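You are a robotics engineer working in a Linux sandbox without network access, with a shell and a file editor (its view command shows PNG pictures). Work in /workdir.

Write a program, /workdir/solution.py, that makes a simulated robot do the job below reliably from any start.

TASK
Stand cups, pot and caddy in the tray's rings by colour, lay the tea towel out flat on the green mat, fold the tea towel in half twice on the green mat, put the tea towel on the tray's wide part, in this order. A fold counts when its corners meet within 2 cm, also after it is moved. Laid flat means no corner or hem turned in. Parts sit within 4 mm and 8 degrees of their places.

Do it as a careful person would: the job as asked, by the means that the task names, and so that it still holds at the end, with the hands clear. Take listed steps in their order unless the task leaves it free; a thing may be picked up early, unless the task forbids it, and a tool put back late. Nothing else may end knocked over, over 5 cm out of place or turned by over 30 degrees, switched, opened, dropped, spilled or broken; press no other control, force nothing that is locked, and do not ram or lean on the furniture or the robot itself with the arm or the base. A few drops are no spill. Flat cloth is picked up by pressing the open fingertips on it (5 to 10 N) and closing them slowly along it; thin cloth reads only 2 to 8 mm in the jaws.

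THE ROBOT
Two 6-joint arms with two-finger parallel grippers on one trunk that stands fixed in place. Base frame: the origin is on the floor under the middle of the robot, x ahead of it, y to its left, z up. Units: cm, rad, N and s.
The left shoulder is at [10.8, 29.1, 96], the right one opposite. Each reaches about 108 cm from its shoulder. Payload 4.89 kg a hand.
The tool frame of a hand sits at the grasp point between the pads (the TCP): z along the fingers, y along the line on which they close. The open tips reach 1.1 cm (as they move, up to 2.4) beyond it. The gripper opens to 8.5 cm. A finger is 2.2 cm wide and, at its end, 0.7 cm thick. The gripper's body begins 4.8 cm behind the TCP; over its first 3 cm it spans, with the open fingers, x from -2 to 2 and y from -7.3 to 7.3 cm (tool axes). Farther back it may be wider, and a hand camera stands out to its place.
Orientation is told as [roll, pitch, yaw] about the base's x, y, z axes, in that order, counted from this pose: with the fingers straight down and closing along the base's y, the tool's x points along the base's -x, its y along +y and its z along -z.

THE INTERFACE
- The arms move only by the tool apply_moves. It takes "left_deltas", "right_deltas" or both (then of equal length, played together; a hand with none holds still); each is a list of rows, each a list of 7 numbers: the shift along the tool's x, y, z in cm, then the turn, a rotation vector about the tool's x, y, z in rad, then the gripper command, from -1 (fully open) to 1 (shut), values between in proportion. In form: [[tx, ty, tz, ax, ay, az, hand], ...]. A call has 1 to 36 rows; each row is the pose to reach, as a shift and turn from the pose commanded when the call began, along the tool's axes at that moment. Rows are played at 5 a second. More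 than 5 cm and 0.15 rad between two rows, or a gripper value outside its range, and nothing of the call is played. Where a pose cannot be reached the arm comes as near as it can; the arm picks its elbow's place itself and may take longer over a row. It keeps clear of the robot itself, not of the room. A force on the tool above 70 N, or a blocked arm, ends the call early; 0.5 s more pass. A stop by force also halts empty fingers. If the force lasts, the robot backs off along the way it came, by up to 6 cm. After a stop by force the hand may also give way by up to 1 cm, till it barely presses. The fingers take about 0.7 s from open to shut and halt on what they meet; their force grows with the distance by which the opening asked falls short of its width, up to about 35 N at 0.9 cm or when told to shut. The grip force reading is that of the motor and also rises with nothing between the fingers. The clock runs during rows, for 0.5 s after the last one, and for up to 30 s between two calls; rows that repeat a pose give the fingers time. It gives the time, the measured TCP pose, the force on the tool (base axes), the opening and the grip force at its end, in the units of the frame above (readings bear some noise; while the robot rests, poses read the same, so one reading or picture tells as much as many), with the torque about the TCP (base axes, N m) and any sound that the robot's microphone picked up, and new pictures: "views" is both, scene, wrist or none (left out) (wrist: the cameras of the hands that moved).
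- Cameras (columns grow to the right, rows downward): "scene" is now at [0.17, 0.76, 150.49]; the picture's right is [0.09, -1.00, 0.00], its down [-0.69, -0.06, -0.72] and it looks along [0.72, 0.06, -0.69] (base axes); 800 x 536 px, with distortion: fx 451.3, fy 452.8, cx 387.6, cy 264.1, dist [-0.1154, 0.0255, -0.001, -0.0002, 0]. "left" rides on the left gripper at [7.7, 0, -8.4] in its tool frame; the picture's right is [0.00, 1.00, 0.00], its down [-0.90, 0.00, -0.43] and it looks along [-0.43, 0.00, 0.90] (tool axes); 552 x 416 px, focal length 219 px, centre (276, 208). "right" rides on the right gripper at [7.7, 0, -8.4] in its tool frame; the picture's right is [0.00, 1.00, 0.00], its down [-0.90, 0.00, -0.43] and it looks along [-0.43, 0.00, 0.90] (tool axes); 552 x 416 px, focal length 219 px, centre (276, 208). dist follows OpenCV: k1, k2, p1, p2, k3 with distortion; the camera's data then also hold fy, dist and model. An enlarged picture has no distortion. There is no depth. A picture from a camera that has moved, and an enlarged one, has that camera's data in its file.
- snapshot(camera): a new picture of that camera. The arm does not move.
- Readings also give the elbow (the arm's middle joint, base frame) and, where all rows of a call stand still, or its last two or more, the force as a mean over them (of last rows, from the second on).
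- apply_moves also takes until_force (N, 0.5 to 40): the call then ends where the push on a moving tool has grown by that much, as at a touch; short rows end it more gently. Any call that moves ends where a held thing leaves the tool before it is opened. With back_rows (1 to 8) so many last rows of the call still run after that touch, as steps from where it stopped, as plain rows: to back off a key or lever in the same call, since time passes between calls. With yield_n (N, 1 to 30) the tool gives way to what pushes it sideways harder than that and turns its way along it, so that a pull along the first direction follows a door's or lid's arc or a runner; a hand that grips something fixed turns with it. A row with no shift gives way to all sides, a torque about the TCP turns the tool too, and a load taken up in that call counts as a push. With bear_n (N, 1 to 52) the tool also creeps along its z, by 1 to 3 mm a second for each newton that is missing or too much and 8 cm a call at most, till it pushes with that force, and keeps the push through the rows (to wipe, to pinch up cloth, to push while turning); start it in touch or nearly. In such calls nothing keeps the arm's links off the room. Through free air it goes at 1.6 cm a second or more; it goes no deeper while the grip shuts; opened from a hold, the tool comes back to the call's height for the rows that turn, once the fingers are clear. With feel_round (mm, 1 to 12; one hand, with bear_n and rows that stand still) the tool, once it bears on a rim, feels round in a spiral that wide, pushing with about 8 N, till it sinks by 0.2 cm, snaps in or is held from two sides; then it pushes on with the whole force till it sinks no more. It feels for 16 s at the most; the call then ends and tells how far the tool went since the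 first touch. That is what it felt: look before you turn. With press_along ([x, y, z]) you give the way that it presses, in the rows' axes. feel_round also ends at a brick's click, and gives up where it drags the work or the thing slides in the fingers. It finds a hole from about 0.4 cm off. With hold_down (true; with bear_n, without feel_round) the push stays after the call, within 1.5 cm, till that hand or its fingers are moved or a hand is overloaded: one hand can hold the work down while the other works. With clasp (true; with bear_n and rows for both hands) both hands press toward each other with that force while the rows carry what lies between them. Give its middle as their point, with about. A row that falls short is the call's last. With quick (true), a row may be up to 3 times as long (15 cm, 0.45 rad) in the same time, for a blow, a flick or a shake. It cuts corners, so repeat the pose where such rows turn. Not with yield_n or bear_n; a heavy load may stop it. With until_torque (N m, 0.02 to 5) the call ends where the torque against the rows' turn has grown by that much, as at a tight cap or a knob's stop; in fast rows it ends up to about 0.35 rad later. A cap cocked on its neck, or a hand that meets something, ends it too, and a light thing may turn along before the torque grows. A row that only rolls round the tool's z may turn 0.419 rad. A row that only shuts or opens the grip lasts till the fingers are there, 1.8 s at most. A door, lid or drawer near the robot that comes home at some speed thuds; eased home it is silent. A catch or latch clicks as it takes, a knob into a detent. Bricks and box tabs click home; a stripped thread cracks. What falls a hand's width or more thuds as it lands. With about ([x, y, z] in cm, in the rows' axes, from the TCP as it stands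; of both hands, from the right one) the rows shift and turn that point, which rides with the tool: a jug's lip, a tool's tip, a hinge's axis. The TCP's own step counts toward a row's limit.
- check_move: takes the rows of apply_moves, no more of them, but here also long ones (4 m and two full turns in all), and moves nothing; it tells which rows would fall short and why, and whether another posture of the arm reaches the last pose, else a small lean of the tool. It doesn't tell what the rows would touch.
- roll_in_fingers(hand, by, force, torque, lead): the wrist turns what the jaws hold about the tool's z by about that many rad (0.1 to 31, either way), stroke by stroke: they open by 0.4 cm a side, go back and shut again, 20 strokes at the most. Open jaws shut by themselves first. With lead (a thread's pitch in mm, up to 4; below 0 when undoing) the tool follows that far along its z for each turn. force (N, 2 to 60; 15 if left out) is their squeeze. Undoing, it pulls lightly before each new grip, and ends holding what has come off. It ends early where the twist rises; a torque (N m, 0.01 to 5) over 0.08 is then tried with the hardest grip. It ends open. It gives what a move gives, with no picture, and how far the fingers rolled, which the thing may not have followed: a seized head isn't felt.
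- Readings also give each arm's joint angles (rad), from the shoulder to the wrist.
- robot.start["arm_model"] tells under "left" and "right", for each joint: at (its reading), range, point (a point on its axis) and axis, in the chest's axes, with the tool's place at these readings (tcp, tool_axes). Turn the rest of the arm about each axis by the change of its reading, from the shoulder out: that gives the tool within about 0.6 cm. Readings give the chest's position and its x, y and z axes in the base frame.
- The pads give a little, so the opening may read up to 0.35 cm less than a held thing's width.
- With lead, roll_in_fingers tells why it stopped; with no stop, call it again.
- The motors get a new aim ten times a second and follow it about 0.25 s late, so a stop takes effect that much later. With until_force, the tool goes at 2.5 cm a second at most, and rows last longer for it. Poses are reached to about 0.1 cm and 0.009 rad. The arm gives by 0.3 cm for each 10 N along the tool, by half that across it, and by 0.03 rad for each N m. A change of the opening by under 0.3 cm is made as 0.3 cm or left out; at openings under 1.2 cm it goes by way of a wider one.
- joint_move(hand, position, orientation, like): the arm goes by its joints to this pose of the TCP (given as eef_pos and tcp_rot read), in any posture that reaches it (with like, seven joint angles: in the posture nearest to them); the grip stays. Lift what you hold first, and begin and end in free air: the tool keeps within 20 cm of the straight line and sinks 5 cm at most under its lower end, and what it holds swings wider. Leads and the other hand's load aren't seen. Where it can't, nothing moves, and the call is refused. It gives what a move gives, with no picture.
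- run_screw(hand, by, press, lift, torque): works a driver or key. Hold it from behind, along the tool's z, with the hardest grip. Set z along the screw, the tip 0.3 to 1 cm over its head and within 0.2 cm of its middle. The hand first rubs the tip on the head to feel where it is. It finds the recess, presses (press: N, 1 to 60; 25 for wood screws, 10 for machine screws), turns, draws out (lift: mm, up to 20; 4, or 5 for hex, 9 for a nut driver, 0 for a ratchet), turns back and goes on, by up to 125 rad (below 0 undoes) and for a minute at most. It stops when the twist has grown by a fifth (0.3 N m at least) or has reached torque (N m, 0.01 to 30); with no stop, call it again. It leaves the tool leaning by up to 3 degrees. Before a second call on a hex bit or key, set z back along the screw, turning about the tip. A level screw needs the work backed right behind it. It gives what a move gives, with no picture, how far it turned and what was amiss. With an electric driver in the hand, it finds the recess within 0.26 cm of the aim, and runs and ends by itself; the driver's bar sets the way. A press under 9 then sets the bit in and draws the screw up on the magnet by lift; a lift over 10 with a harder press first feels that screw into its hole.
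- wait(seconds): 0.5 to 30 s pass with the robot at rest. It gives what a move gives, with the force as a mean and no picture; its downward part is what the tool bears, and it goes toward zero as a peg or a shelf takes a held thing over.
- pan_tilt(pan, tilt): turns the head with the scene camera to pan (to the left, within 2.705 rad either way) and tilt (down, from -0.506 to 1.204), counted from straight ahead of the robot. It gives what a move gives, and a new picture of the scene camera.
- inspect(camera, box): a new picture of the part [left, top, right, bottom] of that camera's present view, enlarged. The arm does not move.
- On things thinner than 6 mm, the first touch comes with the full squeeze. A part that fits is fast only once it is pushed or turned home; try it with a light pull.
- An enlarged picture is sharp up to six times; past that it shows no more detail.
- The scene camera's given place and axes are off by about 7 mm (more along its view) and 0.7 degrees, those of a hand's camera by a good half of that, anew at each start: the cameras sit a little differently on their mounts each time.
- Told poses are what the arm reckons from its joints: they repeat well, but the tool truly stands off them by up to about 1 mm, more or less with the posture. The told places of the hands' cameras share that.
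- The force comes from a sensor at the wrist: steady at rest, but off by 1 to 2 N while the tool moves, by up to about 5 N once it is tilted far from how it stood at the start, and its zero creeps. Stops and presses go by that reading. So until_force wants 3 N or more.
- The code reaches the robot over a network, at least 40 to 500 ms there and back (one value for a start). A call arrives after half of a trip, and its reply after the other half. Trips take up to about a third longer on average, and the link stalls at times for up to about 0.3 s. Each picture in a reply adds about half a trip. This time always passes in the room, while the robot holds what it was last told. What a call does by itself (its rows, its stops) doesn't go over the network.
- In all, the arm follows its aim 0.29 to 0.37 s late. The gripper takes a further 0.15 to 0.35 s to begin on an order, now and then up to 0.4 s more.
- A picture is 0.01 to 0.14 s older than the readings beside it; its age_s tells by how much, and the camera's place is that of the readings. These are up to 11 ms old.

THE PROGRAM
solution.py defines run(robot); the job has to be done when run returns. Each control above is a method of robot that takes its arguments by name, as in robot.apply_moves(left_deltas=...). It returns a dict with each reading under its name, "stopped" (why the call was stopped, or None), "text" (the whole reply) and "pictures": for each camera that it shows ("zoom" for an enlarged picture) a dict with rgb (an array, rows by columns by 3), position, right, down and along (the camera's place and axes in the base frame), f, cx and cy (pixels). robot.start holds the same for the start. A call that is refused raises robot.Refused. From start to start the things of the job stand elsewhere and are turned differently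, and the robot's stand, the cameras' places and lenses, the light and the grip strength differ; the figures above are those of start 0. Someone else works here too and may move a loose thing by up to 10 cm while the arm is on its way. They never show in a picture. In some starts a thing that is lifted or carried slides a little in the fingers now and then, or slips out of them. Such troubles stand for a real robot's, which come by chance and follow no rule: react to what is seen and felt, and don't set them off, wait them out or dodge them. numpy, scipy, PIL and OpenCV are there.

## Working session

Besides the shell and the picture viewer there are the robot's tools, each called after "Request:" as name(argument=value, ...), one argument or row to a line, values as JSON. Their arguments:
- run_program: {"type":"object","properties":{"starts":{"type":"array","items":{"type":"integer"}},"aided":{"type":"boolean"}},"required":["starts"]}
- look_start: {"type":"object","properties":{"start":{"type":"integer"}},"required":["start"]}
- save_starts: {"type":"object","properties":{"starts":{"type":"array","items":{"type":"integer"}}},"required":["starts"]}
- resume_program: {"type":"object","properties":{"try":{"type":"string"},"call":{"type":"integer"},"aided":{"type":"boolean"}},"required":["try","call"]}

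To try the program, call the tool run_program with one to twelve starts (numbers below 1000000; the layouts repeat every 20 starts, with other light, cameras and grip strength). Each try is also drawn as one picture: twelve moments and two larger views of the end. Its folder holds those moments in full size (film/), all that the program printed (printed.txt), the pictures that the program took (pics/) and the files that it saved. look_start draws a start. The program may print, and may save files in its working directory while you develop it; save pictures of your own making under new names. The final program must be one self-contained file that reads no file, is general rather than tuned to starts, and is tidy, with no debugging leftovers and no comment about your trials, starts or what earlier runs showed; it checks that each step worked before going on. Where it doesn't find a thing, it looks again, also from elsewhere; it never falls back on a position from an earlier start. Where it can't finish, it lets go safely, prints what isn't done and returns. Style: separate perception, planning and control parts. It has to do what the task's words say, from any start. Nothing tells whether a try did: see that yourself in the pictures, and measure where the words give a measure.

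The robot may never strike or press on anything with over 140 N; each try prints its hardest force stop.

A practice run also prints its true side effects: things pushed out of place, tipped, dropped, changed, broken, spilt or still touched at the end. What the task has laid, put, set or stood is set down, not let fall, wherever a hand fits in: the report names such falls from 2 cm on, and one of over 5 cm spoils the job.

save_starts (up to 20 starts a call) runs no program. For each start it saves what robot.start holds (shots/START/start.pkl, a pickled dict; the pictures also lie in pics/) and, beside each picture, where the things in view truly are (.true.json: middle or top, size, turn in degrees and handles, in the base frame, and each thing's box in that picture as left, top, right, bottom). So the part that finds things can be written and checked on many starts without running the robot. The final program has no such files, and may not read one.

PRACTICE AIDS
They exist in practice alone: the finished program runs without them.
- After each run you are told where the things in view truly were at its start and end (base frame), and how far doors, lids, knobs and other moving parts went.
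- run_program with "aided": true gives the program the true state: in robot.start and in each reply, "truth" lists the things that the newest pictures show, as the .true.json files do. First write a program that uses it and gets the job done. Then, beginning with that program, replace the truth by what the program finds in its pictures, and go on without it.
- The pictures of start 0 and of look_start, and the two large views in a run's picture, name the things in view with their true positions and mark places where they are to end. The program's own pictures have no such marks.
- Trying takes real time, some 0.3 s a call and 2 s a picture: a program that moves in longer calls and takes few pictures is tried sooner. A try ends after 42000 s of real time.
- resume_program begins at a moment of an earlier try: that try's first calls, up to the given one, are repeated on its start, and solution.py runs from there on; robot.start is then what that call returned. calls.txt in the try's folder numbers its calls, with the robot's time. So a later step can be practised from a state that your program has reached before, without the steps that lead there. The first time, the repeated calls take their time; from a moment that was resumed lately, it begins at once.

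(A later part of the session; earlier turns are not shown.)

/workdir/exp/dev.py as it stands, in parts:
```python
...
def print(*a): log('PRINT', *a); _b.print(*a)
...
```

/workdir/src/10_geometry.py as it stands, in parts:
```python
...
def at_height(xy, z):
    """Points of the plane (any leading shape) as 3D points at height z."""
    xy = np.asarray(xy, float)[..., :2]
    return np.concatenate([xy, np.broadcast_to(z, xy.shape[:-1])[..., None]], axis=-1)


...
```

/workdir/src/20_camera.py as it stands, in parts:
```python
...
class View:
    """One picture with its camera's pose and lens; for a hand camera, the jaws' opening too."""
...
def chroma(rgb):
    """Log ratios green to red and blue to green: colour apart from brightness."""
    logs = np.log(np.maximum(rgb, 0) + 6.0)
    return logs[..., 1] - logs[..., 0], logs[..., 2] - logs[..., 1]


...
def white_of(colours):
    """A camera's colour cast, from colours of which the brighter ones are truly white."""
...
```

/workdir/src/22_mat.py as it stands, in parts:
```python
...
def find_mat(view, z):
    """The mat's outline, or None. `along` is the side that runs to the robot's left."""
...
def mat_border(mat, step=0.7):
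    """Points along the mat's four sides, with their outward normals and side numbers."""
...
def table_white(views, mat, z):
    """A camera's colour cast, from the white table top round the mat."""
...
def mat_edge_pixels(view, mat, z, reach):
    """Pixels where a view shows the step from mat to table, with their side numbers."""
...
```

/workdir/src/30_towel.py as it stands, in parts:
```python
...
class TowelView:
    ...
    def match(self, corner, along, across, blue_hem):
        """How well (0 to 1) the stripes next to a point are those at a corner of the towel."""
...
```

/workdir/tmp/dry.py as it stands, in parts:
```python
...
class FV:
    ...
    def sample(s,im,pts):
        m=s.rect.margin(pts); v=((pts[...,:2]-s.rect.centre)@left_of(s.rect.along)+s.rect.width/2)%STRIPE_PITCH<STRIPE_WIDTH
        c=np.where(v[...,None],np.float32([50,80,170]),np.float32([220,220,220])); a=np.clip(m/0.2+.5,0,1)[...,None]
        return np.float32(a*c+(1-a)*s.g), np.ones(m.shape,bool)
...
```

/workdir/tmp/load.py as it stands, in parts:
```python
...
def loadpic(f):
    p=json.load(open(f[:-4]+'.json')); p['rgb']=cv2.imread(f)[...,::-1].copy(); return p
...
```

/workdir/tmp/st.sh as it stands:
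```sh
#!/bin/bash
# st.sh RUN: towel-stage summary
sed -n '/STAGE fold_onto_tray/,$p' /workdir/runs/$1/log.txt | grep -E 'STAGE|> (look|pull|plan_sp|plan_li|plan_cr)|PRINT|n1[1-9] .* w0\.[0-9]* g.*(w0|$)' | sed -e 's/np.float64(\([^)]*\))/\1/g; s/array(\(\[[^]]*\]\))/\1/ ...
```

```bash
cd /workdir; for s in 22 24; do echo == $s; grep -n 'refine_thing\|PRINT\|survey' runs/022_start$s/log.txt | cut -c1-330 | head -14; ls runs/022_start$s/pics | head -40 | tr '\n' ' '; done; echo; cat runs/022_start35/log.txt | cut -c1-250 | tail -30; ls runs/022_start35/pics; cat tmp/load.py
```

```text
== 22
36:   > survey_tea_set [('cup', array([65.54, 13.31, 72.08]), 0.81, 'err [0.14 0.11 0.08] tilt 0'), ('cup', array([90.48, 16.19, 72.08]), 0.75, 'err [0.18 0.09 0.08] tilt 0'), ('pot', array([59.1 , 22.67, 72.08]), 0.44, 'err [0.1  0.17 0.08] tilt 0'), ('caddy', array([74.75, 17.97, 72.08]), 0.89, 'err [0.05 0.07 0.08] tilt 0')]
41:   > refine_thing cup [65.49 13.27 72.08] from [65.54 13.31 72.08] 0.84 err [0.09 0.07 0.08] tilt 0
47:   > refine_thing cup [84.42 26.93 79.13] from [84.42 26.79 79.21] 0.6 err [0.12 0.13 0.03] tilt 0
51:   > refine_thing cup [84.25 26.79 74.57] from [84.25 26.65 74.67] 0.65 err [0.05 0.09 0.07] tilt 0
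59:   > refine_thing cup [90.35 16.19 72.08] from [90.48 16.19 72.08] 0.82 err [0.05 0.09 0.08] tilt 0
65:   > refine_thing cup [84.27 33.58 79.28] from [84.36 33.51 79.32] 0.57 err [0.07 0.18 0.08] tilt 0
69:   > refine_thing cup [84.43 33.57 74.58] from [84.51 33.51 74.62] 0.63 err [0.03 0.17 0.08] tilt 0
77:   > refine_thing pot [59.03 22.6  72.08] from [59.1  22.67 72.08] 0.52 err [0.03 0.1  0.08] tilt 0
83:   > refine_thing pot [84.54 40.43 79.37] from [84.65 40.35 79.39] 0.82 err [-0.06  0.03  0.17] tilt 1
87:   > refine_thing pot [84.58 40.37 74.58] from [84.63 40.33 74.65] 0.82 err [-0.02  0.07  0.18] tilt 0
95:   > refine_thing caddy [74.79 18.09 72.08] from [74.75 17.97 72.08] 0.92 err [0.09 0.19 0.08] tilt 0
96:PRINT Looking again: the caddy is no longer where it was.
106:   > survey_tea_set [('cup', array([84.36, 26.71, 72.68]), 0.81, 'err [0.16 0.11 0.08] tilt 0'), ('cup', array([84.48, 33.58, 72.68]), 0.77, 'err [0.18 0.08 0.08] tilt 0'), ('pot', array([84.75, 40.44, 72.68]), 0.76, 'err [0.15 0.14 0.08] tilt 0'), ('caddy', array([74.79, 18.  , 72.08]), 0.9, 'err [0.09 0.1  0.08] tilt 0')]
110:   > refine_thing caddy [74.8  18.09 72.08] from [74.79 18.   72.08] 0.91 err [0.1  0.19 0.08] tilt 0
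000_left.json 000_left.png 000_right.json 000_right.png 000_scene.json 000_scene.png 002_right.json 002_right.png 005_scene.json 005_scene.png 012_right.json 012_right.png 013_left.json 013_left.png 015_right.json 015_right.png 016_left.json 016_left.png 019_right.json 019_right.png 020_left.json 020_left.png 022_right.json 022_right.png 023_left.json 023_left.png 026_zoom.json 026_zoom.png 028_zoom.json 028_zoom.png 031_left.json 031_left.png 033_left.json 033_left.png 036_left.json 036_left.png 042_left.json 042_left.png 045_left.json 045_left.png == 24
36:   > survey_tea_set [('cup', array([72.37, 15.54, 72.06]), 0.77, 'err [-0.13 -0.06  0.06] tilt 0'), ('cup', array([93.64, 13.43, 72.06]), 0.76, 'err [-0.16  0.03  0.06] tilt 0'), ('pot', array([63.82, 17.59, 72.06]), 0.54, 'err [-0.18 -0.11  0.06] tilt 0'), ('caddy', array([82.07, 13.33, 72.06]), 0.89, 'err [-0.13 -0.07  0.06
41:   > refine_thing cup [93.68 13.36 72.06] from [93.64 13.43 72.06] 0.83 err [-0.12 -0.04  0.06] tilt 0
47:   > refine_thing cup [108.95  27.56  79.2 ] from [108.96  27.59  79.2 ] 0.86 err [-0.15 -0.04  0.1 ] tilt 0
51:   > refine_thing cup [108.84  27.29  74.69] from [108.99  27.57  74.59] 0.84 err [-0.26 -0.31  0.19] tilt 0
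59:   > refine_thing cup [72.4  15.54 72.06] from [72.37 15.54 72.06] 0.76 err [-0.1  -0.06  0.06] tilt 0
65:   > refine_thing cup [102.32  26.47  79.24] from [102.32  26.49  79.33] 0.71 err [-0.08 -0.03  0.04] tilt 1
69:   > refine_thing cup [102.39  26.52  74.64] from [102.39  26.48  74.66] 0.72 err [-0.11  0.02  0.14] tilt 0
77:   > refine_thing pot [63.88 17.65 72.06] from [63.82 17.59 72.06] 0.38 err [-0.12 -0.05  0.06] tilt 0
78:PRINT Looking again: the pot is no longer where it was.
88:   > survey_tea_set [('cup', array([102.32,  26.67,  72.66]), 0.8, 'err [-0.18  0.07  0.06] tilt 0'), ('cup', array([109.12,  28.02,  72.66]), 0.69, 'err [-0.18  0.12  0.06] tilt 0'), ('pot', array([63.8 , 17.57, 72.06]), 0.58, 'err [-0.2  -0.13  0.06] tilt 0'), ('caddy', array([82.1 , 13.32, 72.06]), 0.91, 'err [-0.1  -0.08 
92:   > refine_thing pot [63.91 17.64 72.06] from [63.8  17.57 72.06] 0.39 err [-0.09 -0.06  0.06] tilt 0
93:PRINT Looking again: the pot is no longer where it was.
103:   > survey_tea_set [('cup', array([102.31,  26.67,  72.66]), 0.83, 'err [-0.19  0.07  0.06] tilt 0'), ('cup', array([109.13,  28.02,  72.66]), 0.7, 'err [-0.17  0.12  0.06] tilt 0'), ('pot', array([63.84, 17.53, 72.06]), 0.56, 'err [-0.16 -0.17  0.06] tilt 0'), ('caddy', array([82.14, 13.37, 72.06]), 0.89, 'err [-0.06 -0.03
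107:   > refine_thing pot [63.88 17.65 72.06] from [63.84 17.53 72.06] 0.38 err [-0.12 -0.05  0.06] tilt 0
000_left.json 000_left.png 000_right.json 000_right.png 000_scene.json 000_scene.png 002_right.json 002_right.png 005_scene.json 005_scene.png 012_right.json 012_right.png 013_left.json 013_left.png 015_right.json 015_right.png 016_left.json 016_left.png 019_right.json 019_right.png 020_left.json 020_left.png 022_right.json 022_right.png 023_left.json 023_left.png 026_zoom.json 026_zoom.png 028_zoom.json 028_zoom.png 031_left.json 031_left.png 033_left.json 033_left.png 036_left.json 036_left.png 042_left.json 042_left.png 045_left.json 045_left.png 
WALL 09:51:43
VARIANT 10 f1 opening 3.5 tow 1
  1 real    9 t   2.9 n10 l [47.98, 62.01, 103.95] [-0.  0.  0.] F[0.3, -0.3, 0.2] w8.52 g0.1 r [60.01, -15.0, 108.03] [0. 0. 0.] F[1.2, 0.0, -0.3] w8.52 g0.1 
  2 pic right towel [[68.6, 39.7, 72.1], [62.7, 33.1, 72.1], [71.3, 13.9, 72.1], [61.3, 25.7, 74.1]] 0.2 78.3
  3 real   17 t   5.6 n10 l [47.98, 62.02, 104.06] [0. 0. 0.] F[-0.4, -0.2, 0.3] w8.52 g0.0 r [50.02, -50.03, 103.95] [0. 0. 0.] F[0.2, 0.0, -0.1] w8.52 g0.0 
  4 pic scene towel [[68.6, 39.7, 72.1], [62.7, 33.1, 72.1], [71.3, 13.9, 72.1], [61.3, 25.7, 74.1]] 0.2 78.3
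  5 real   31 t   9.2 n11 r [73.05, -29.8, 83.29] [-0.  0.  0.] F[0.6, 0.1, 0.1] w3.0 g0.1 
  6 real   47 t  14.8 n36 r [73.03, -29.79, 74.39] [-0. -0.  0.] F[0.5, 0.7, 0.1] w3.0 g0.7 stopped in row 26 (right hand): the force on the tool changed by as mu
  7 real   53 t  16.9 n7 r [73.02, -29.78, 87.07] [-0. -0.  0.] F[0.1, 0.1, -0.7] w3.0 g0.1 
   > touch_table 72.07841410772895
  8 real   62 t  21.2 n17 l [76.33, -0.09, 98.39] [-0.    0.15  1.1 ] F[-0.3, 0.3, 0.7] w8.52 g0.0 r [75.11, -30.74, 98.44] [0.   0.15 1.1 ] F[0.2, 0.4, -0.4] w8.52 g0.0 
  9 pic right towel [[68.6, 39.7, 72.1], [62.7, 33.1, 72.1], [71.3, 13.9, 72.1], [61.3, 25.7, 74.1]] 0.2 78.3
 10 pic left towel [[68.6, 39.7, 72.1], [62.7, 33.1, 72.1], [71.3, 13.9, 72.1], [61.3, 25.7, 74.1]] 0.2 78.3
 11 real   73 t  24.2 n11 l [67.91, -5.55, 91.37] [ 0.  -0.4  0.4] F[-0.3, -0.8, 1.4] w8.52 g0.0 r [66.55, -36.14, 91.32] [ 0.  -0.4  0.4] F[0.3, -0.4, 0.2] w8.52 g0.0 
 12 pic right towel [[68.6, 39.7, 72.1], [62.7, 33.1, 72.1], [71.3, 13.9, 72.1], [61.3, 25.7, 74.1]] 0.2 78.3
 13 pic left towel [[68.6, 39.7, 72.1], [62.7, 33.1, 72.1], [71.3, 13.9, 72.1], [61.3, 25.7, 74.1]] 0.2 78.3
 14 real   82 t  26.7 n8 l [72.05, -2.65, 106.38] [ 0.   -0.   -0.01] F[0.3, 0.1, 0.3] w8.52 g0.0 r [70.75, -33.3, 106.31] [0. 0. 0.] F[0.2, -0.1, -0.4] w8.52 g0.1 
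 15 pic right towel [[68.6, 39.7, 72.1], [62.7, 33.1, 72.1], [71.3, 13.9, 72.1], [61.3, 25.7, 74.1]] 0.2 78.3
 16 pic left towel [[68.6, 39.7, 72.1], [62.7, 33.1, 72.1], [71.3, 13.9, 72.1], [61.3, 25.7, 74.1]] 0.2 78.3
 17 real   92 t  29.7 n11 l [75.57, -3.81, 100.54] [-0.    0.1  -1.09] F[-0.5, -0.4, 0.5] w8.52 g0.1 r [74.28, -34.43, 100.53] [-0.01  0.1  -1.1 ] F[0.1, -0.2, 0.1] w8.52 g0.0 
 18 pic right towel [[68.6, 39.7, 72.1], [62.7, 33.1, 72.1], [71.3, 13.9, 72.1], [61.3, 25.7, 74.1]] 0.2 78.3
 19 pic left towel [[68.6, 39.7, 72.1], [62.7, 33.1, 72.1], [71.3, 13.9, 72.1], [61.3, 25.7, 74.1]] 0.2 78.3
 20 real  104 t  34.0 n17 l [48.35, 62.16, 104.14] [ 0.    0.   -0.01] F[0.0, -0.1, 0.9] w8.52 g0.1 r [50.01, -49.96, 103.91] [ 0.   -0.   -0.01] F[-0.2, 0.5, -0.3] w8.52 g0.1 
 21 pic scene towel [[68.6, 39.7, 72.1], [62.7, 33.1, 72.1], [71.3, 13.9, 72.1], [61.3, 25.7, 74.1]] 0.2 78.3
   > calibrate_mount (array([ 0.33,  0.08,  0.86,  0.  , -0.  ,  0.  ]), array([ 84.05, -25.18]), inf)
PRINT Stopped: the right camera does not show the mat's edges clearly. Not done: stand cups, pot and caddy in their rings; spread the towel, fold it twice and put it on the tray; make sure that cups, pot and caddy still stand in their rings.
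STAGE withdraw after call 21
 22 real  110 t  35.2 n1 l [48.06, 61.94, 104.04] [ 0.   -0.01  0.  ] F[-0.6, -0.2, 0.8] w8.52 g0.0 
 23 real  113 t  36.1 n1 r [49.99, -50.06, 104.05] [ 0. -0.  0.] F[0.4, 0.8, -0.3] w8.52 g0.0 
END real 113
000_left.json
000_left.png
000_right.json
000_right.png
000_scene.json
000_scene.png
002_right.json
002_right.png
005_scene.json
005_scene.png
012_right.json
012_right.png
013_left.json
013_left.png
015_right.json
015_right.png
016_left.json
016_left.png
019_right.json
019_right.png
020_left.json
020_left.png
022_right.json
022_right.png
023_left.json
023_left.png
026_zoom.json
026_zoom.png
import glob,pickle,json,time,sys,os
for f in sorted(glob.glob('/workdir/src/*.py')): exec(compile(open(f).read(),f,'exec'))
def thing(truth, name): return [t for t in truth if t['name'] == name]
def data(s): return pickle.load(open(f'/workdir/runs/006_start{s}/data.pkl','rb'))
def loadpic(f):
    p=json.load(open(f[:-4]+'.json')); p['rgb']=cv2.imread(f)[...,::-1].copy(); return p
def save(img,f='m'): cv2.imwrite(f'/workdir/tmp/{f}.png',np.clip(img,0,255).astype(np.uint8)[...,::-1])
def tile(ims,cols):
    h=max(i.shape[0] for i in ims); w=max(i.shape[1] for i in ims); rows=-(-len(ims)//cols)
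    W=np.zeros((h*rows,w*cols,3),np.float32)
    for k,i in enumerate(ims): W[k//cols*h:k//cols*h+i.shape[0],k%cols*w:k%cols*w+i.shape[1]]=i
    return W
SS=(0,3,5,7,9,12,14,16)
np.set_printoptions(precision=2,suppress=True,linewidth=160)
```

```bash
cd /workdir; ls runs/022_start22/pics | tr '\n' ' ' | sed 's/[0-9]*_[a-z]*.json//g' | cut -c1-900; echo; ls runs/022_start24/pics | tr '\n' ' ' | sed 's/[0-9]*_[a-z]*.json//g' | cut -c1-700; cat tmp/mont.py; grep -c . runs/022_start22/calls.txt; sed -n 60,80p runs/022_start22/calls.txt | cut -c1-100
```

```text
 000_left.png  000_right.png  000_scene.png  002_right.png  005_scene.png  012_right.png  013_left.png  015_right.png  016_left.png  019_right.png  020_left.png  022_right.png  023_left.png  026_zoom.png  028_zoom.png  031_left.png  033_left.png  036_left.png  042_left.png  045_left.png  052_left.png  058_left.png  061_left.png  067_left.png  074_left.png  076_left.png  083_left.png  087_zoom.png  090_left.png  092_left.png  095_left.png  099_zoom.png  102_left.png  104_left.png  107_left.png  111_zoom.png  113_left.png  116_left.png  119_left.png  123_zoom.png  125_left.png  128_left.png  131_left.png  135_zoom.png  137_left.png  139_left.png  142_left.png  147_zoom.png  149_left.png  151_left.png  154_left.png  158_zoom.png  160_left.png  162_left.png  165_left.png  169_zoom.png  171_left.png  173_left.png  176_left.png  180_zoom.png  182_left.png  184_left.png  187_left.png 

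 000_left.png  000_right.png  000_scene.png  002_right.png  005_scene.png  012_right.png  013_left.png  015_right.png  016_left.png  019_right.png  020_left.png  022_right.png  023_left.png  026_zoom.png  028_zoom.png  031_left.png  033_left.png  036_left.png  042_left.png  045_left.png  052_left.png  059_left.png  061_left.png  068_left.png  073_zoom.png  075_left.png  078_left.png  081_left.png  085_zoom.png  088_left.png  090_left.png  093_left.png  097_zoom.png  100_left.png  102_left.png  105_left.png  109_zoom.png  112_left.png  114_left.png  117_left.png  121_zoom.png  123_left.png  126_left.png  128_left.png  133_zoom.png  135_left.png  137_left.png  140_left.png  144_zoom.png  146_l
import sys
from PIL import Image, ImageDraw
def mont(files, out, cols=3, w=None):
    ims=[Image.open(f).convert('RGB') for f in files]
    if w: ims=[im.resize((w,int(im.height*w/im.width)),Image.LANCZOS) for im in ims]
    cw=max(i.width for i in ims); ch=max(i.height for i in ims)
    rows=(len(ims)+cols-1)//cols
    W=Image.new('RGB',(cw*cols,ch*rows)); d=ImageDraw.Draw(W)
    for k,(im,f) in enumerate(zip(ims,files)):
        W.paste(im,((k%cols)*cw,(k//cols)*ch)); d.text(((k%cols)*cw+3,(k//cols)*ch+2),f.replace('runs/','').replace('pics/','').replace('.png',''),fill=(255,255,0),stroke_width=1,stroke_fill=(0,0,0))
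    W.save(out)
if __name__=='__main__':
    mont(sys.argv[3:],'/workdir/tmp/m.png',int(sys.argv[1]),int(sys.argv[2]) or None)
159
60 132.2 s snapshot
61 135.9 s apply_moves
62 137.7 s apply_moves
63 139.7 s apply_moves
64 145.6 s apply_moves
65 145.7 s snapshot
66 147.3 s apply_moves
67 149.3 s apply_moves
68 152.6 s apply_moves
69 152.8 s inspect
70 156.0 s apply_moves
71 156.1 s snapshot
72 159.2 s apply_moves
73 159.3 s snapshot
74 174.5 s apply_moves
75 174.7 s snapshot
76 176.2 s apply_moves
77 178.2 s apply_moves
78 181.6 s apply_moves
79 181.7 s inspect
80 185.0 s apply_moves
```

```bash
cd /workdir; python3 tmp/mont.py 3 552 runs/022_start22/pics/083_left.png runs/022_start24/pics/068_left.png runs/022_start35/pics/012_right.png runs/022_start35/pics/015_right.png runs/022_start35/pics/019_right.png runs/022_start35/pics/013_left.png
```

```text
(no output)
```

View /workdir/tmp/m.png

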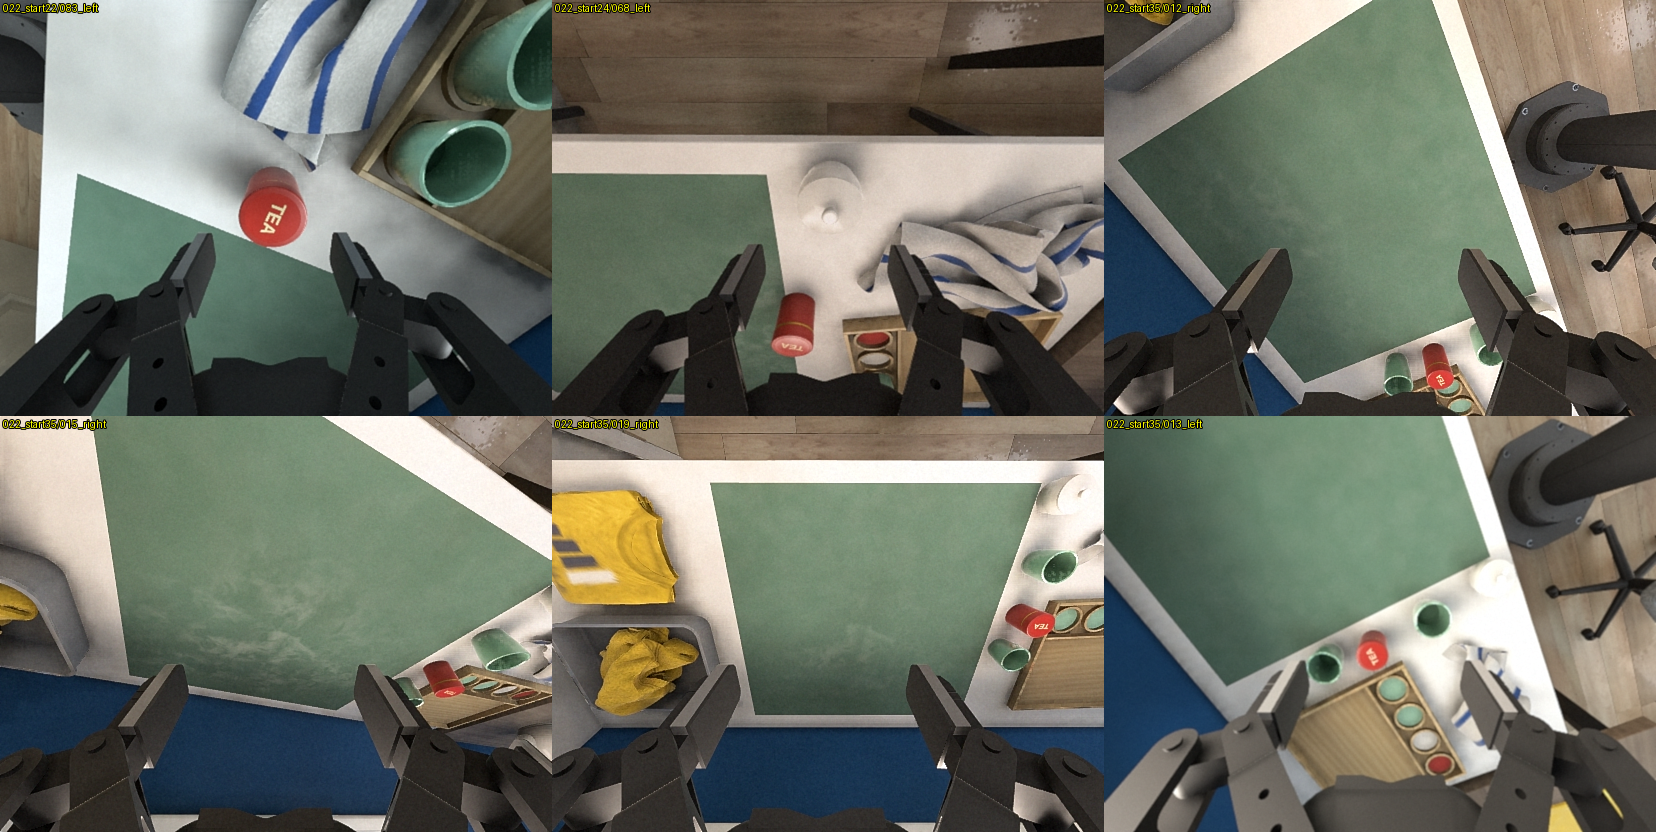

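```bash
cd /workdir; cat > tmp/t13.py <<'E'
exec(open('/workdir/tmp/load.py').read())
d='/workdir/runs/022_start35/pics/'
sc=View(loadpic(d+'005_scene.png'),white=white_of(loadpic(d+'000_scene.png')['rgb']))
z=72.08
mat=find_mat(sc,z); print(mat)
shots=[loadpic(d+f'{n:03d}_right.png') for n in (12,15,19,22)]
white=table_white([View(s,opening=8.5) for s in shots],mat,z); print(white)
for s in shots:
    v=View(s,np.zeros(6),white,8.5)
    px,sd=mat_edge_pixels(v,mat,z,4.0); print(len(px),np.bincount(sd,minlength=4))
    c,seen=v.sample(v.rgb,at_height([mat.centre],z)); print(c,chroma(c))
    pts,nr,_=mat_border(mat)
    c,seen=v.sample(v.rgb,at_height(pts-3*nr,z)); a,b=chroma(c[seen]); print(np.percentile(a,[5,50,95]),np.percentile(b,[5,50,95]))
    c,seen=v.sample(v.rgb,at_height(pts+2*nr,z)); a,b=chroma(c[seen]); print(np.percentile(a,[5,50,95]),np.percentile(b,[5,50,95]))
E
python3 tmp/t13.py
```

```text
Rectangle(centre=array([ 85.4, -22.6]), along=array([0., 1.]), length=np.float64(53.20000000000001), width=np.float64(52.0))
[0.99 1.1  0.93]
16 [12  0  0  4]
[[112.4  122.88 118.32]] (array([0.08], dtype=float32), array([-0.04], dtype=float32))
[0.04 0.07 0.11] [-0.06 -0.03  0.02]
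[-0.18 -0.1   0.09] [-0.05  0.11  0.16]
1 [0 0 0 1]
[[119.16 122.66 122.71]] (array([0.03], dtype=float32), array([0.], dtype=float32))
[0.05 0.07 0.11] [-0.05 -0.02  0.04]
[-0.16 -0.1   0.08] [-0.05  0.12  0.15]
6 [6 0 0 0]
[[115.7  121.77 120.13]] (array([0.05], dtype=float32), array([-0.01], dtype=float32))
[0.04 0.07 0.12] [-0.05 -0.02  0.02]
[-0.16 -0.1   0.09] [-0.06  0.11  0.15]
15 [15  0  0  0]
[[ 99.04 106.21 102.44]] (array([0.07], dtype=float32), array([-0.03], dtype=float32))
[0.05 0.08 0.13] [-0.06 -0.03  0.03]
[-0.15  0.    0.09] [-0.06 -0.01  0.15]
```

```bash
cd /workdir; cat tmp/sub.py; grep -h 'refine_thing' runs/02[0-2]_*/log.txt runs/00[78]_*/log.txt | awk '{print}' | sed -e 's/.*refine_thing //' | python3 -c "
import sys,re,collections
D=collections.defaultdict(list)
for l in sys.stdin:
    m=re.match(r'(\w+) \[(.*?)\] from \[(.*?)\] (\S+)',l)
    z=float(m[2].split()[2])
    if z<73: D[m[1]].append(float(m[4]))
for k,v in D.items(): print(k,sorted(v))
"; grep -h 'survey_tea_set' runs/02[0-2]_*/log.txt | grep -o "('pot', array([^)]*), [0-9.]*" | sed 's/.*), //' | sort -n | uniq -c | tr '\n' ' '
```

```text
def sub(p, *pairs):
    s=open(p).read()
    for a,b in pairs:
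        assert s.count(a)==1, (p,a,s.count(a))
        s=s.replace(a,b)
    open(p,'w').write(s)
def cut(p, first, nxt, new=''):
    s=open(p).read(); i=s.index(first); j=s.index(nxt,i) if nxt else len(s)
    open(p,'w').write(s[:i]+new+s[j:])
caddy [0.02, 0.1, 0.78, 0.8, 0.82, 0.85, 0.86, 0.87, 0.87, 0.87, 0.87, 0.88, 0.88, 0.88, 0.88, 0.89, 0.89, 0.89, 0.9, 0.9, 0.9, 0.9, 0.91, 0.91, 0.91, 0.91, 0.91, 0.91, 0.92, 0.92, 0.92, 0.92, 0.92, 0.92, 0.92, 0.92, 0.92, 0.92, 0.92, 0.92, 0.93, 0.93, 0.93, 0.94, 0.96]
pot [0.35, 0.35, 0.36, 0.36, 0.36, 0.36, 0.36, 0.36, 0.37, 0.37, 0.37, 0.37, 0.38, 0.38, 0.38, 0.38, 0.39, 0.39, 0.39, 0.39, 0.39, 0.4, 0.4, 0.43, 0.5, 0.52, 0.56, 0.57, 0.57, 0.59, 0.59, 0.59, 0.66, 0.67, 0.67, 0.67, 0.69, 0.71, 0.72, 0.72, 0.72, 0.73, 0.74, 0.74, 0.75, 0.77, 0.77, 0.77, 0.78, 0.79, 0.83]
cup [0.13, 0.72, 0.74, 0.75, 0.75, 0.76, 0.76, 0.76, 0.77, 0.77, 0.77, 0.78, 0.79, 0.8, 0.81, 0.81, 0.81, 0.81, 0.82, 0.82, 0.82, 0.83, 0.84, 0.84, 0.84, 0.84, 0.84, 0.84, 0.84, 0.85, 0.85, 0.85, 0.85, 0.85, 0.85, 0.86, 0.86, 0.86, 0.86, 0.86, 0.86, 0.86, 0.86, 0.87, 0.87, 0.87, 0.87, 0.88, 0.88, 0.89, 0.9, 0.9, 0.9, 0.9, 0.93, 0.93]
      1 0.44       1 0.46       1 0.47       2 0.49       1 0.5       2 0.52       1 0.53       4 0.54       1 0.55       3 0.56       2 0.57       2 0.58       2 0.59       1 0.6       1 0.61       3 0.62       1 0.63       2 0.64       1 0.66       1 0.68       3 0.69       1 0.7       1 0.71       4 0.72       2 0.73       2 0.74       6 0.75       1 0.76       4 0.77       2 0.78       2 0.79       3 0.8       2 0.81       1 0.82 
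```

```bash
cd /workdir; for s in 21 26 29; do echo == $s; tmp/st.sh 022_start$s 200; done
```

```text
== 21
STAGE fold_onto_tray after call 82
 > top1 area 0 SPREAD [ 9.5 9.2 17.1 21.1 25.8 11.9]
STAGE fetch_towel after call 84
 > top2 area 451 [ 66.3 -20.5] 42.3 x 11.9 dir 65 misfit 4.5 SPREAD [16.3 14.2 35.7 26.8 43.1 21.3]
 > plan_spread ({'left': ([67.0,-6.6],'yaw',-1.8,'op',3.5),'right': ([ 58.1,-40.4],'yaw',1.3,'op',3.5)},[-1.,-0.])
 > pull_taut 40.0
 > top3 area 1143 [ 66.9 -13.9] 43.0 x 26.7 dir 89 misfit 2.8 SPREAD [25.9 29.1 41. 41.1 50.9 47.9]
STAGE slide_into_place after call 113
 > top4 area 1271 [ 71.6 -14.2] 43.2 x 29.3 dir 91 misfit 1.9 SPREAD [29.1 29.3 42.4 41.1 52.5 49.4]
 > plan_spread ({'left': ([83.6, 5.7],'yaw',-1.5,'op',3.5),'right': ([ 83.4,-32.4],'yaw',1.5,'op',3.5)},[1.,0.])
 > pull_taut 39.2
 > top5 area 1207 [ 75.7 -16.8] 43.4 x 27.4 dir 91 misfit 1.2 SPREAD [25.8 28.5 42.6 41. 52. 47.6]
STAGE slide_into_place after call 131
 > top6 area 1285 [ 70.5 -17.0] 43.4 x 29.4 dir 91 misfit 1.5 SPREAD [29. 29.1 42.7 42. 52.5 50.2]
 > plan_spread ({'left': ([58.2, 2.1],'yaw',-1.5,'op',3.5),'right': ([ 58.5,-37.3],'yaw',1.5,'op',3.5)},[-1.,-0.])
 > pull_taut 40.2
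 > top7 area 1190 [ 67.0 -14.8] 43.5 x 27.3 dir 90 misfit 2.9 SPREAD [22.7 28.7 42.4 40.3 50.6 46.3]
STAGE slide_into_place after call 149
 > top8 area 1286 [ 72.1 -15.3] 43.6 x 29.4 dir 93 misfit 2.6 SPREAD [26.2 29. 42.8 40.1 52.4 47. ]
 > plan_spread ({'left': ([59.4, 3.4],'yaw',-1.5,'op',3.5),'right': ([ 60.7,-36.2],'yaw',1.6,'op',3.5)},[-1.,-0.])
 > pull_taut 40.4
 > top9 area 1210 [ 66.9 -14.5] 43.5 x 27.7 dir 90 misfit 2.4 SPREAD [25.8 28.6 42.4 40.4 52.2 46.7]
STAGE slide_into_place after call 167
 > top10 area 1286 [ 72.3 -14.9] 43.7 x 29.3 dir 92 misfit 2.3 SPREAD [26.2 29. 42.8 40.4 52.4 47.2]
 > plan_spread ({'left': ([59.6, 3.8],'yaw',-1.5,'op',3.5),'right': ([ 61.1,-35.5],'yaw',1.6,'op',3.5)},[-1.,-0.])
 > pull_taut 40.0
 > top11 area 1184 [ 67.2 -14.7] 43.7 x 27.0 dir 91 misfit 2.5 SPREAD [23.7 28.8 42.4 40.5 51. 46.9]
STAGE slide_into_place after call 185
 > top12 area 1288 [ 72.2 -15.0] 43.7 x 29.4 dir 92 misfit 2.3 SPREAD [26.9 29.2 42.8 40.3 52.6 47.4]
 > plan_spread ({'left': ([59.8, 3.9],'yaw',-1.5,'op',3.5),'right': ([ 60.4,-35.7],'yaw',1.6,'op',3.5)},[-1.,-0.])
 > pull_taut 40.2
 > top13 area 1153 [ 67.6 -14.2] 43.4 x 26.2 dir 91 misfit 2.3 SPREAD [25.5 28.7 41.1 40.6 51.3 46.6]
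STAGE slide_into_place after call 203
== 26
STAGE fold_onto_tray after call 95
 > top1 area 0 SPREAD [ 8.5 13.3 18.6 21.7 26.1 11.2]
STAGE fetch_towel after call 97
 > top2 area 501 [ 72.9 -26.5] 37.6 x 15.6 dir 72 misfit 7.4 SPREAD [11.5 8. 40.7 30. 40.8 31.1]
 > plan_spread ({'left': ([73.3,-9.0],'yaw',-1.8,'op',3.5),'right': ([ 64.3,-44.7],'yaw',1.3,'op',3.5)},[-1.,-0.])
 > pull_taut 38.6
 > top3 area 874 [ 69.9 -20.4] 38.9 x 23.7 dir 82 misfit 7.3 SPREAD [13.5 26.6 42.3 40.2 47.3 43.3]
 > plan_spread ({'left': ([82.2,-4.9],'yaw',-1.9,'op',3.5),'right': ([ 69.4 ,-38.7],'yaw',1.2,'op',3.5)},[1.,0.])
 > pull_taut 40.4
 > top4 area 1082 [ 81.9 -20.4] 43.6 x 24.6 dir 89 misfit 0.8 SPREAD [22.4 19.7 43.1 42.9 48.9 46.8]
STAGE slide_into_place after call 138
 > top5 area 1172 [ 75.6 -19.9] 43.5 x 26.6 dir 92 misfit 1.1 SPREAD [26.4 23.5 42.9 42.8 50.8 48.4]
 > plan_spread ({'left': ([85.8, 0.2],'yaw',-1.5,'op',3.5),'right': ([ 87.0,-39.2 ],'yaw',1.6,'op',3.5)},[1.,0.])
 > pull_taut 40.1
 > top6 area 1094 [ 81.8 -20.4 ] 43.7 x 24.8 dir 89 misfit 1.2 SPREAD [22.6 19.6 43.2 42.9 49. 46.8]
STAGE slide_into_place after call 156
 > top7 area 1174 [ 75.7 -19.8] 43.6 x 26.5 dir 92 misfit 1.2 SPREAD [26.4 23.7 43. 42.9 51. 48.4]
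 > plan_spread ({'left': ([85.7, 0.7],'yaw',-1.5,'op',3.5),'right': ([ 87.3,-38.9],'yaw',1.6,'op',3.5)},[1.,0.])
 > pull_taut 40.6
 > top8 area 1092 [ 81.6 -20.8] 43.6 x 24.7 dir 88 misfit 1.1 SPREAD [22.6 23. 43.3 42.7 50.3 47. ]
STAGE slide_into_place after call 174
 > top9 area 1173 [ 75.7 -20.3] 43.7 x 26.5 dir 92 misfit 1.1 SPREAD [26.5 23.6 43.2 43. 51. 48.6]
 > plan_spread ({'left': ([85.7, 0.2 ],'yaw',-1.5,'op',3.5),'right': ([ 87.2,-39.3],'yaw',1.6,'op',3.5)},[1.,0.])
 > pull_taut 40.3
 > top10 area 1098 [ 81.7 -20.7] 43.7 x 24.9 dir 89 misfit 1.3 SPREAD [22.7 22.2 43.3 42.6 49.4 47.6]
STAGE slide_into_place after call 192
 > top11 area 1181 [ 75.7 -20.3] 43.7 x 26.7 dir 92 misfit 1.0 SPREAD [26.3 24.7 43.3 42.7 50.7 49.3]
 > plan_spread ({'left': ([86.1,-0.0],'yaw',-1.5,'op',3.5),'right': ([ 87.1,-39.5],'yaw',1.6,'op',3.5)},[1.,0.])
 > pull_taut 40.2
 > top12 area 1099 [ 81.4 -20.6] 43.7 x 24.7 dir 88 misfit 1.4 SPREAD [22.6 24. 43.3 42.7 50.4 47.4]
STAGE slide_into_place after call 210
 > top13 area 1184 [ 75.7 -20.3] 43.7 x 26.7 dir 92 misfit 1.0 SPREAD [26.4 24.4 43.4 43. 51. 49.3]
 > plan_spread ({'left': ([85.9, 0.1 ],'yaw',-1.5,'op',3.5),'right': ([ 87.2,-39.5],'yaw',1.6,'op',3.5)},[1.,0.])
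 > pull_taut 40.4
== 29
STAGE fold_onto_tray after call 82
 > top1 area 0 SPREAD [ 9.4 13.7 18.4 20.9 26.8 9.6]
STAGE fetch_towel after call 84
 > top2 area 516 [ 72.0 -13.1] 43.6 x 12.5 dir 60 misfit 6.9 SPREAD [14. 8.7 38.9 31.6 45.6 25.3]
 > plan_spread ({'left': ([72.7, 2.3],'yaw',-1.7,'op',3.5),'right': ([ 64.1,-34. ],'yaw',1.4,'op',3.5)},[-1.,-0.])
 > pull_taut 40.0
 > top3 area 962 [71.0 -9.4] 39.7 x 24.3 dir 86 misfit 4.2 SPREAD [17. 26.4 41.3 40.8 48.8 43.3]
STAGE slide_into_place after call 113
 > top4 area 1199 [ 77.0 -10.0] 40.7 x 29.2 dir 87 misfit 2.8 SPREAD [23.7 29.1 42.9 40.6 51.8 46.6]
 > plan_spread ({'left': ([66.1, 9.0],'yaw',-1.6,'op',3.5),'right': ([ 64.3,-30.3],'yaw',1.5,'op',3.5)},[-1.,-0.])
 > pull_taut 39.9
 > top5 area 1212 [ 72.0 -10.2] 43.4 x 27.8 dir 90 misfit 1.2 SPREAD [27.6 29.4 42.4 42.5 52.3 50. ]
STAGE slide_into_place after call 131
 > top6 area 1288 [ 77.5 -10.0] 43.4 x 29.4 dir 90 misfit 1.3 SPREAD [27.7 29.6 42.9 42.1 52.7 49.8]
 > plan_spread ({'left': ([65.0, 9.2],'yaw',-1.5,'op',3.5),'right': ([ 65.2,-30.1],'yaw',1.5,'op',3.5)},[-1.,-0.])
 > pull_taut 40.2
 > top7 area 1134 [72.9 -9.8] 43.7 x 25.7 dir 90 misfit 1.3 SPREAD [24.6 26.5 42.9 42.2 50.8 48.4]
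STAGE slide_into_place after call 149
 > top8 area 1292 [77.4 -9.7] 43.5 x 29.4 dir 90 misfit 1.4 SPREAD [27.9 29.6 42.8 42.1 52.8 49.8]
 > plan_spread ({'left': ([64.9, 9.8],'yaw',-1.5,'op',3.5),'right': ([ 65.0,-29.8],'yaw',1.5,'op',3.5)},[-1.,-0.])
 > pull_taut 40.4
 > top9 area 1139 [72.8 -9.8] 43.7 x 25.7 dir 90 misfit 1.8 SPREAD [24.4 27.6 42.7 42.1 50.7 48.7]
STAGE slide_into_place after call 167
 > top10 area 1294 [77.3 -9.8] 43.5 x 29.5 dir 90 misfit 1.4 SPREAD [27.9 29.6 42.9 42. 52.6 49.9]
 > plan_spread ({'left': ([64.9, 9.8 ],'yaw',-1.5,'op',3.5),'right': ([ 64.9,-29.7],'yaw',1.5,'op',3.5)},[-1.,-0.])
 > pull_taut 40.3
 > top11 area 1144 [72.9 -9.9] 43.7 x 25.9 dir 90 misfit 1.4 SPREAD [24.5 25.9 43. 42.2 50.8 48.2]
STAGE slide_into_place after call 185
 > top12 area 1296 [77.3 -9.9 ] 43.5 x 29.5 dir 90 misfit 1.4 SPREAD [27.9 29.6 42.8 42.2 52.6 50. ]
 > plan_spread ({'left': ([65.0, 9.6],'yaw',-1.5,'op',3.5),'right': ([ 64.9,-29.7],'yaw',1.5,'op',3.5)},[-1.,-0.])
 > pull_taut 40.5
 > top13 area 1163 [ 72.6 -10.5] 43.6 x 26.4 dir 90 misfit 1.3 SPREAD [22.5 25.8 43. 42.1 49.9 47.9]
STAGE slide_into_place after call 203
```

```bash
cd /workdir; python3 tmp/mont.py 5 0 runs/022_start21/top0{3,4,6,8}.png runs/022_start21/top12.png runs/022_start26/top0{3,4,5,7}.png runs/022_start26/top13.png runs/022_start29/top0{3,4,6,8}.png runs/022_start29/top12.png
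```

```text
(no output)
```

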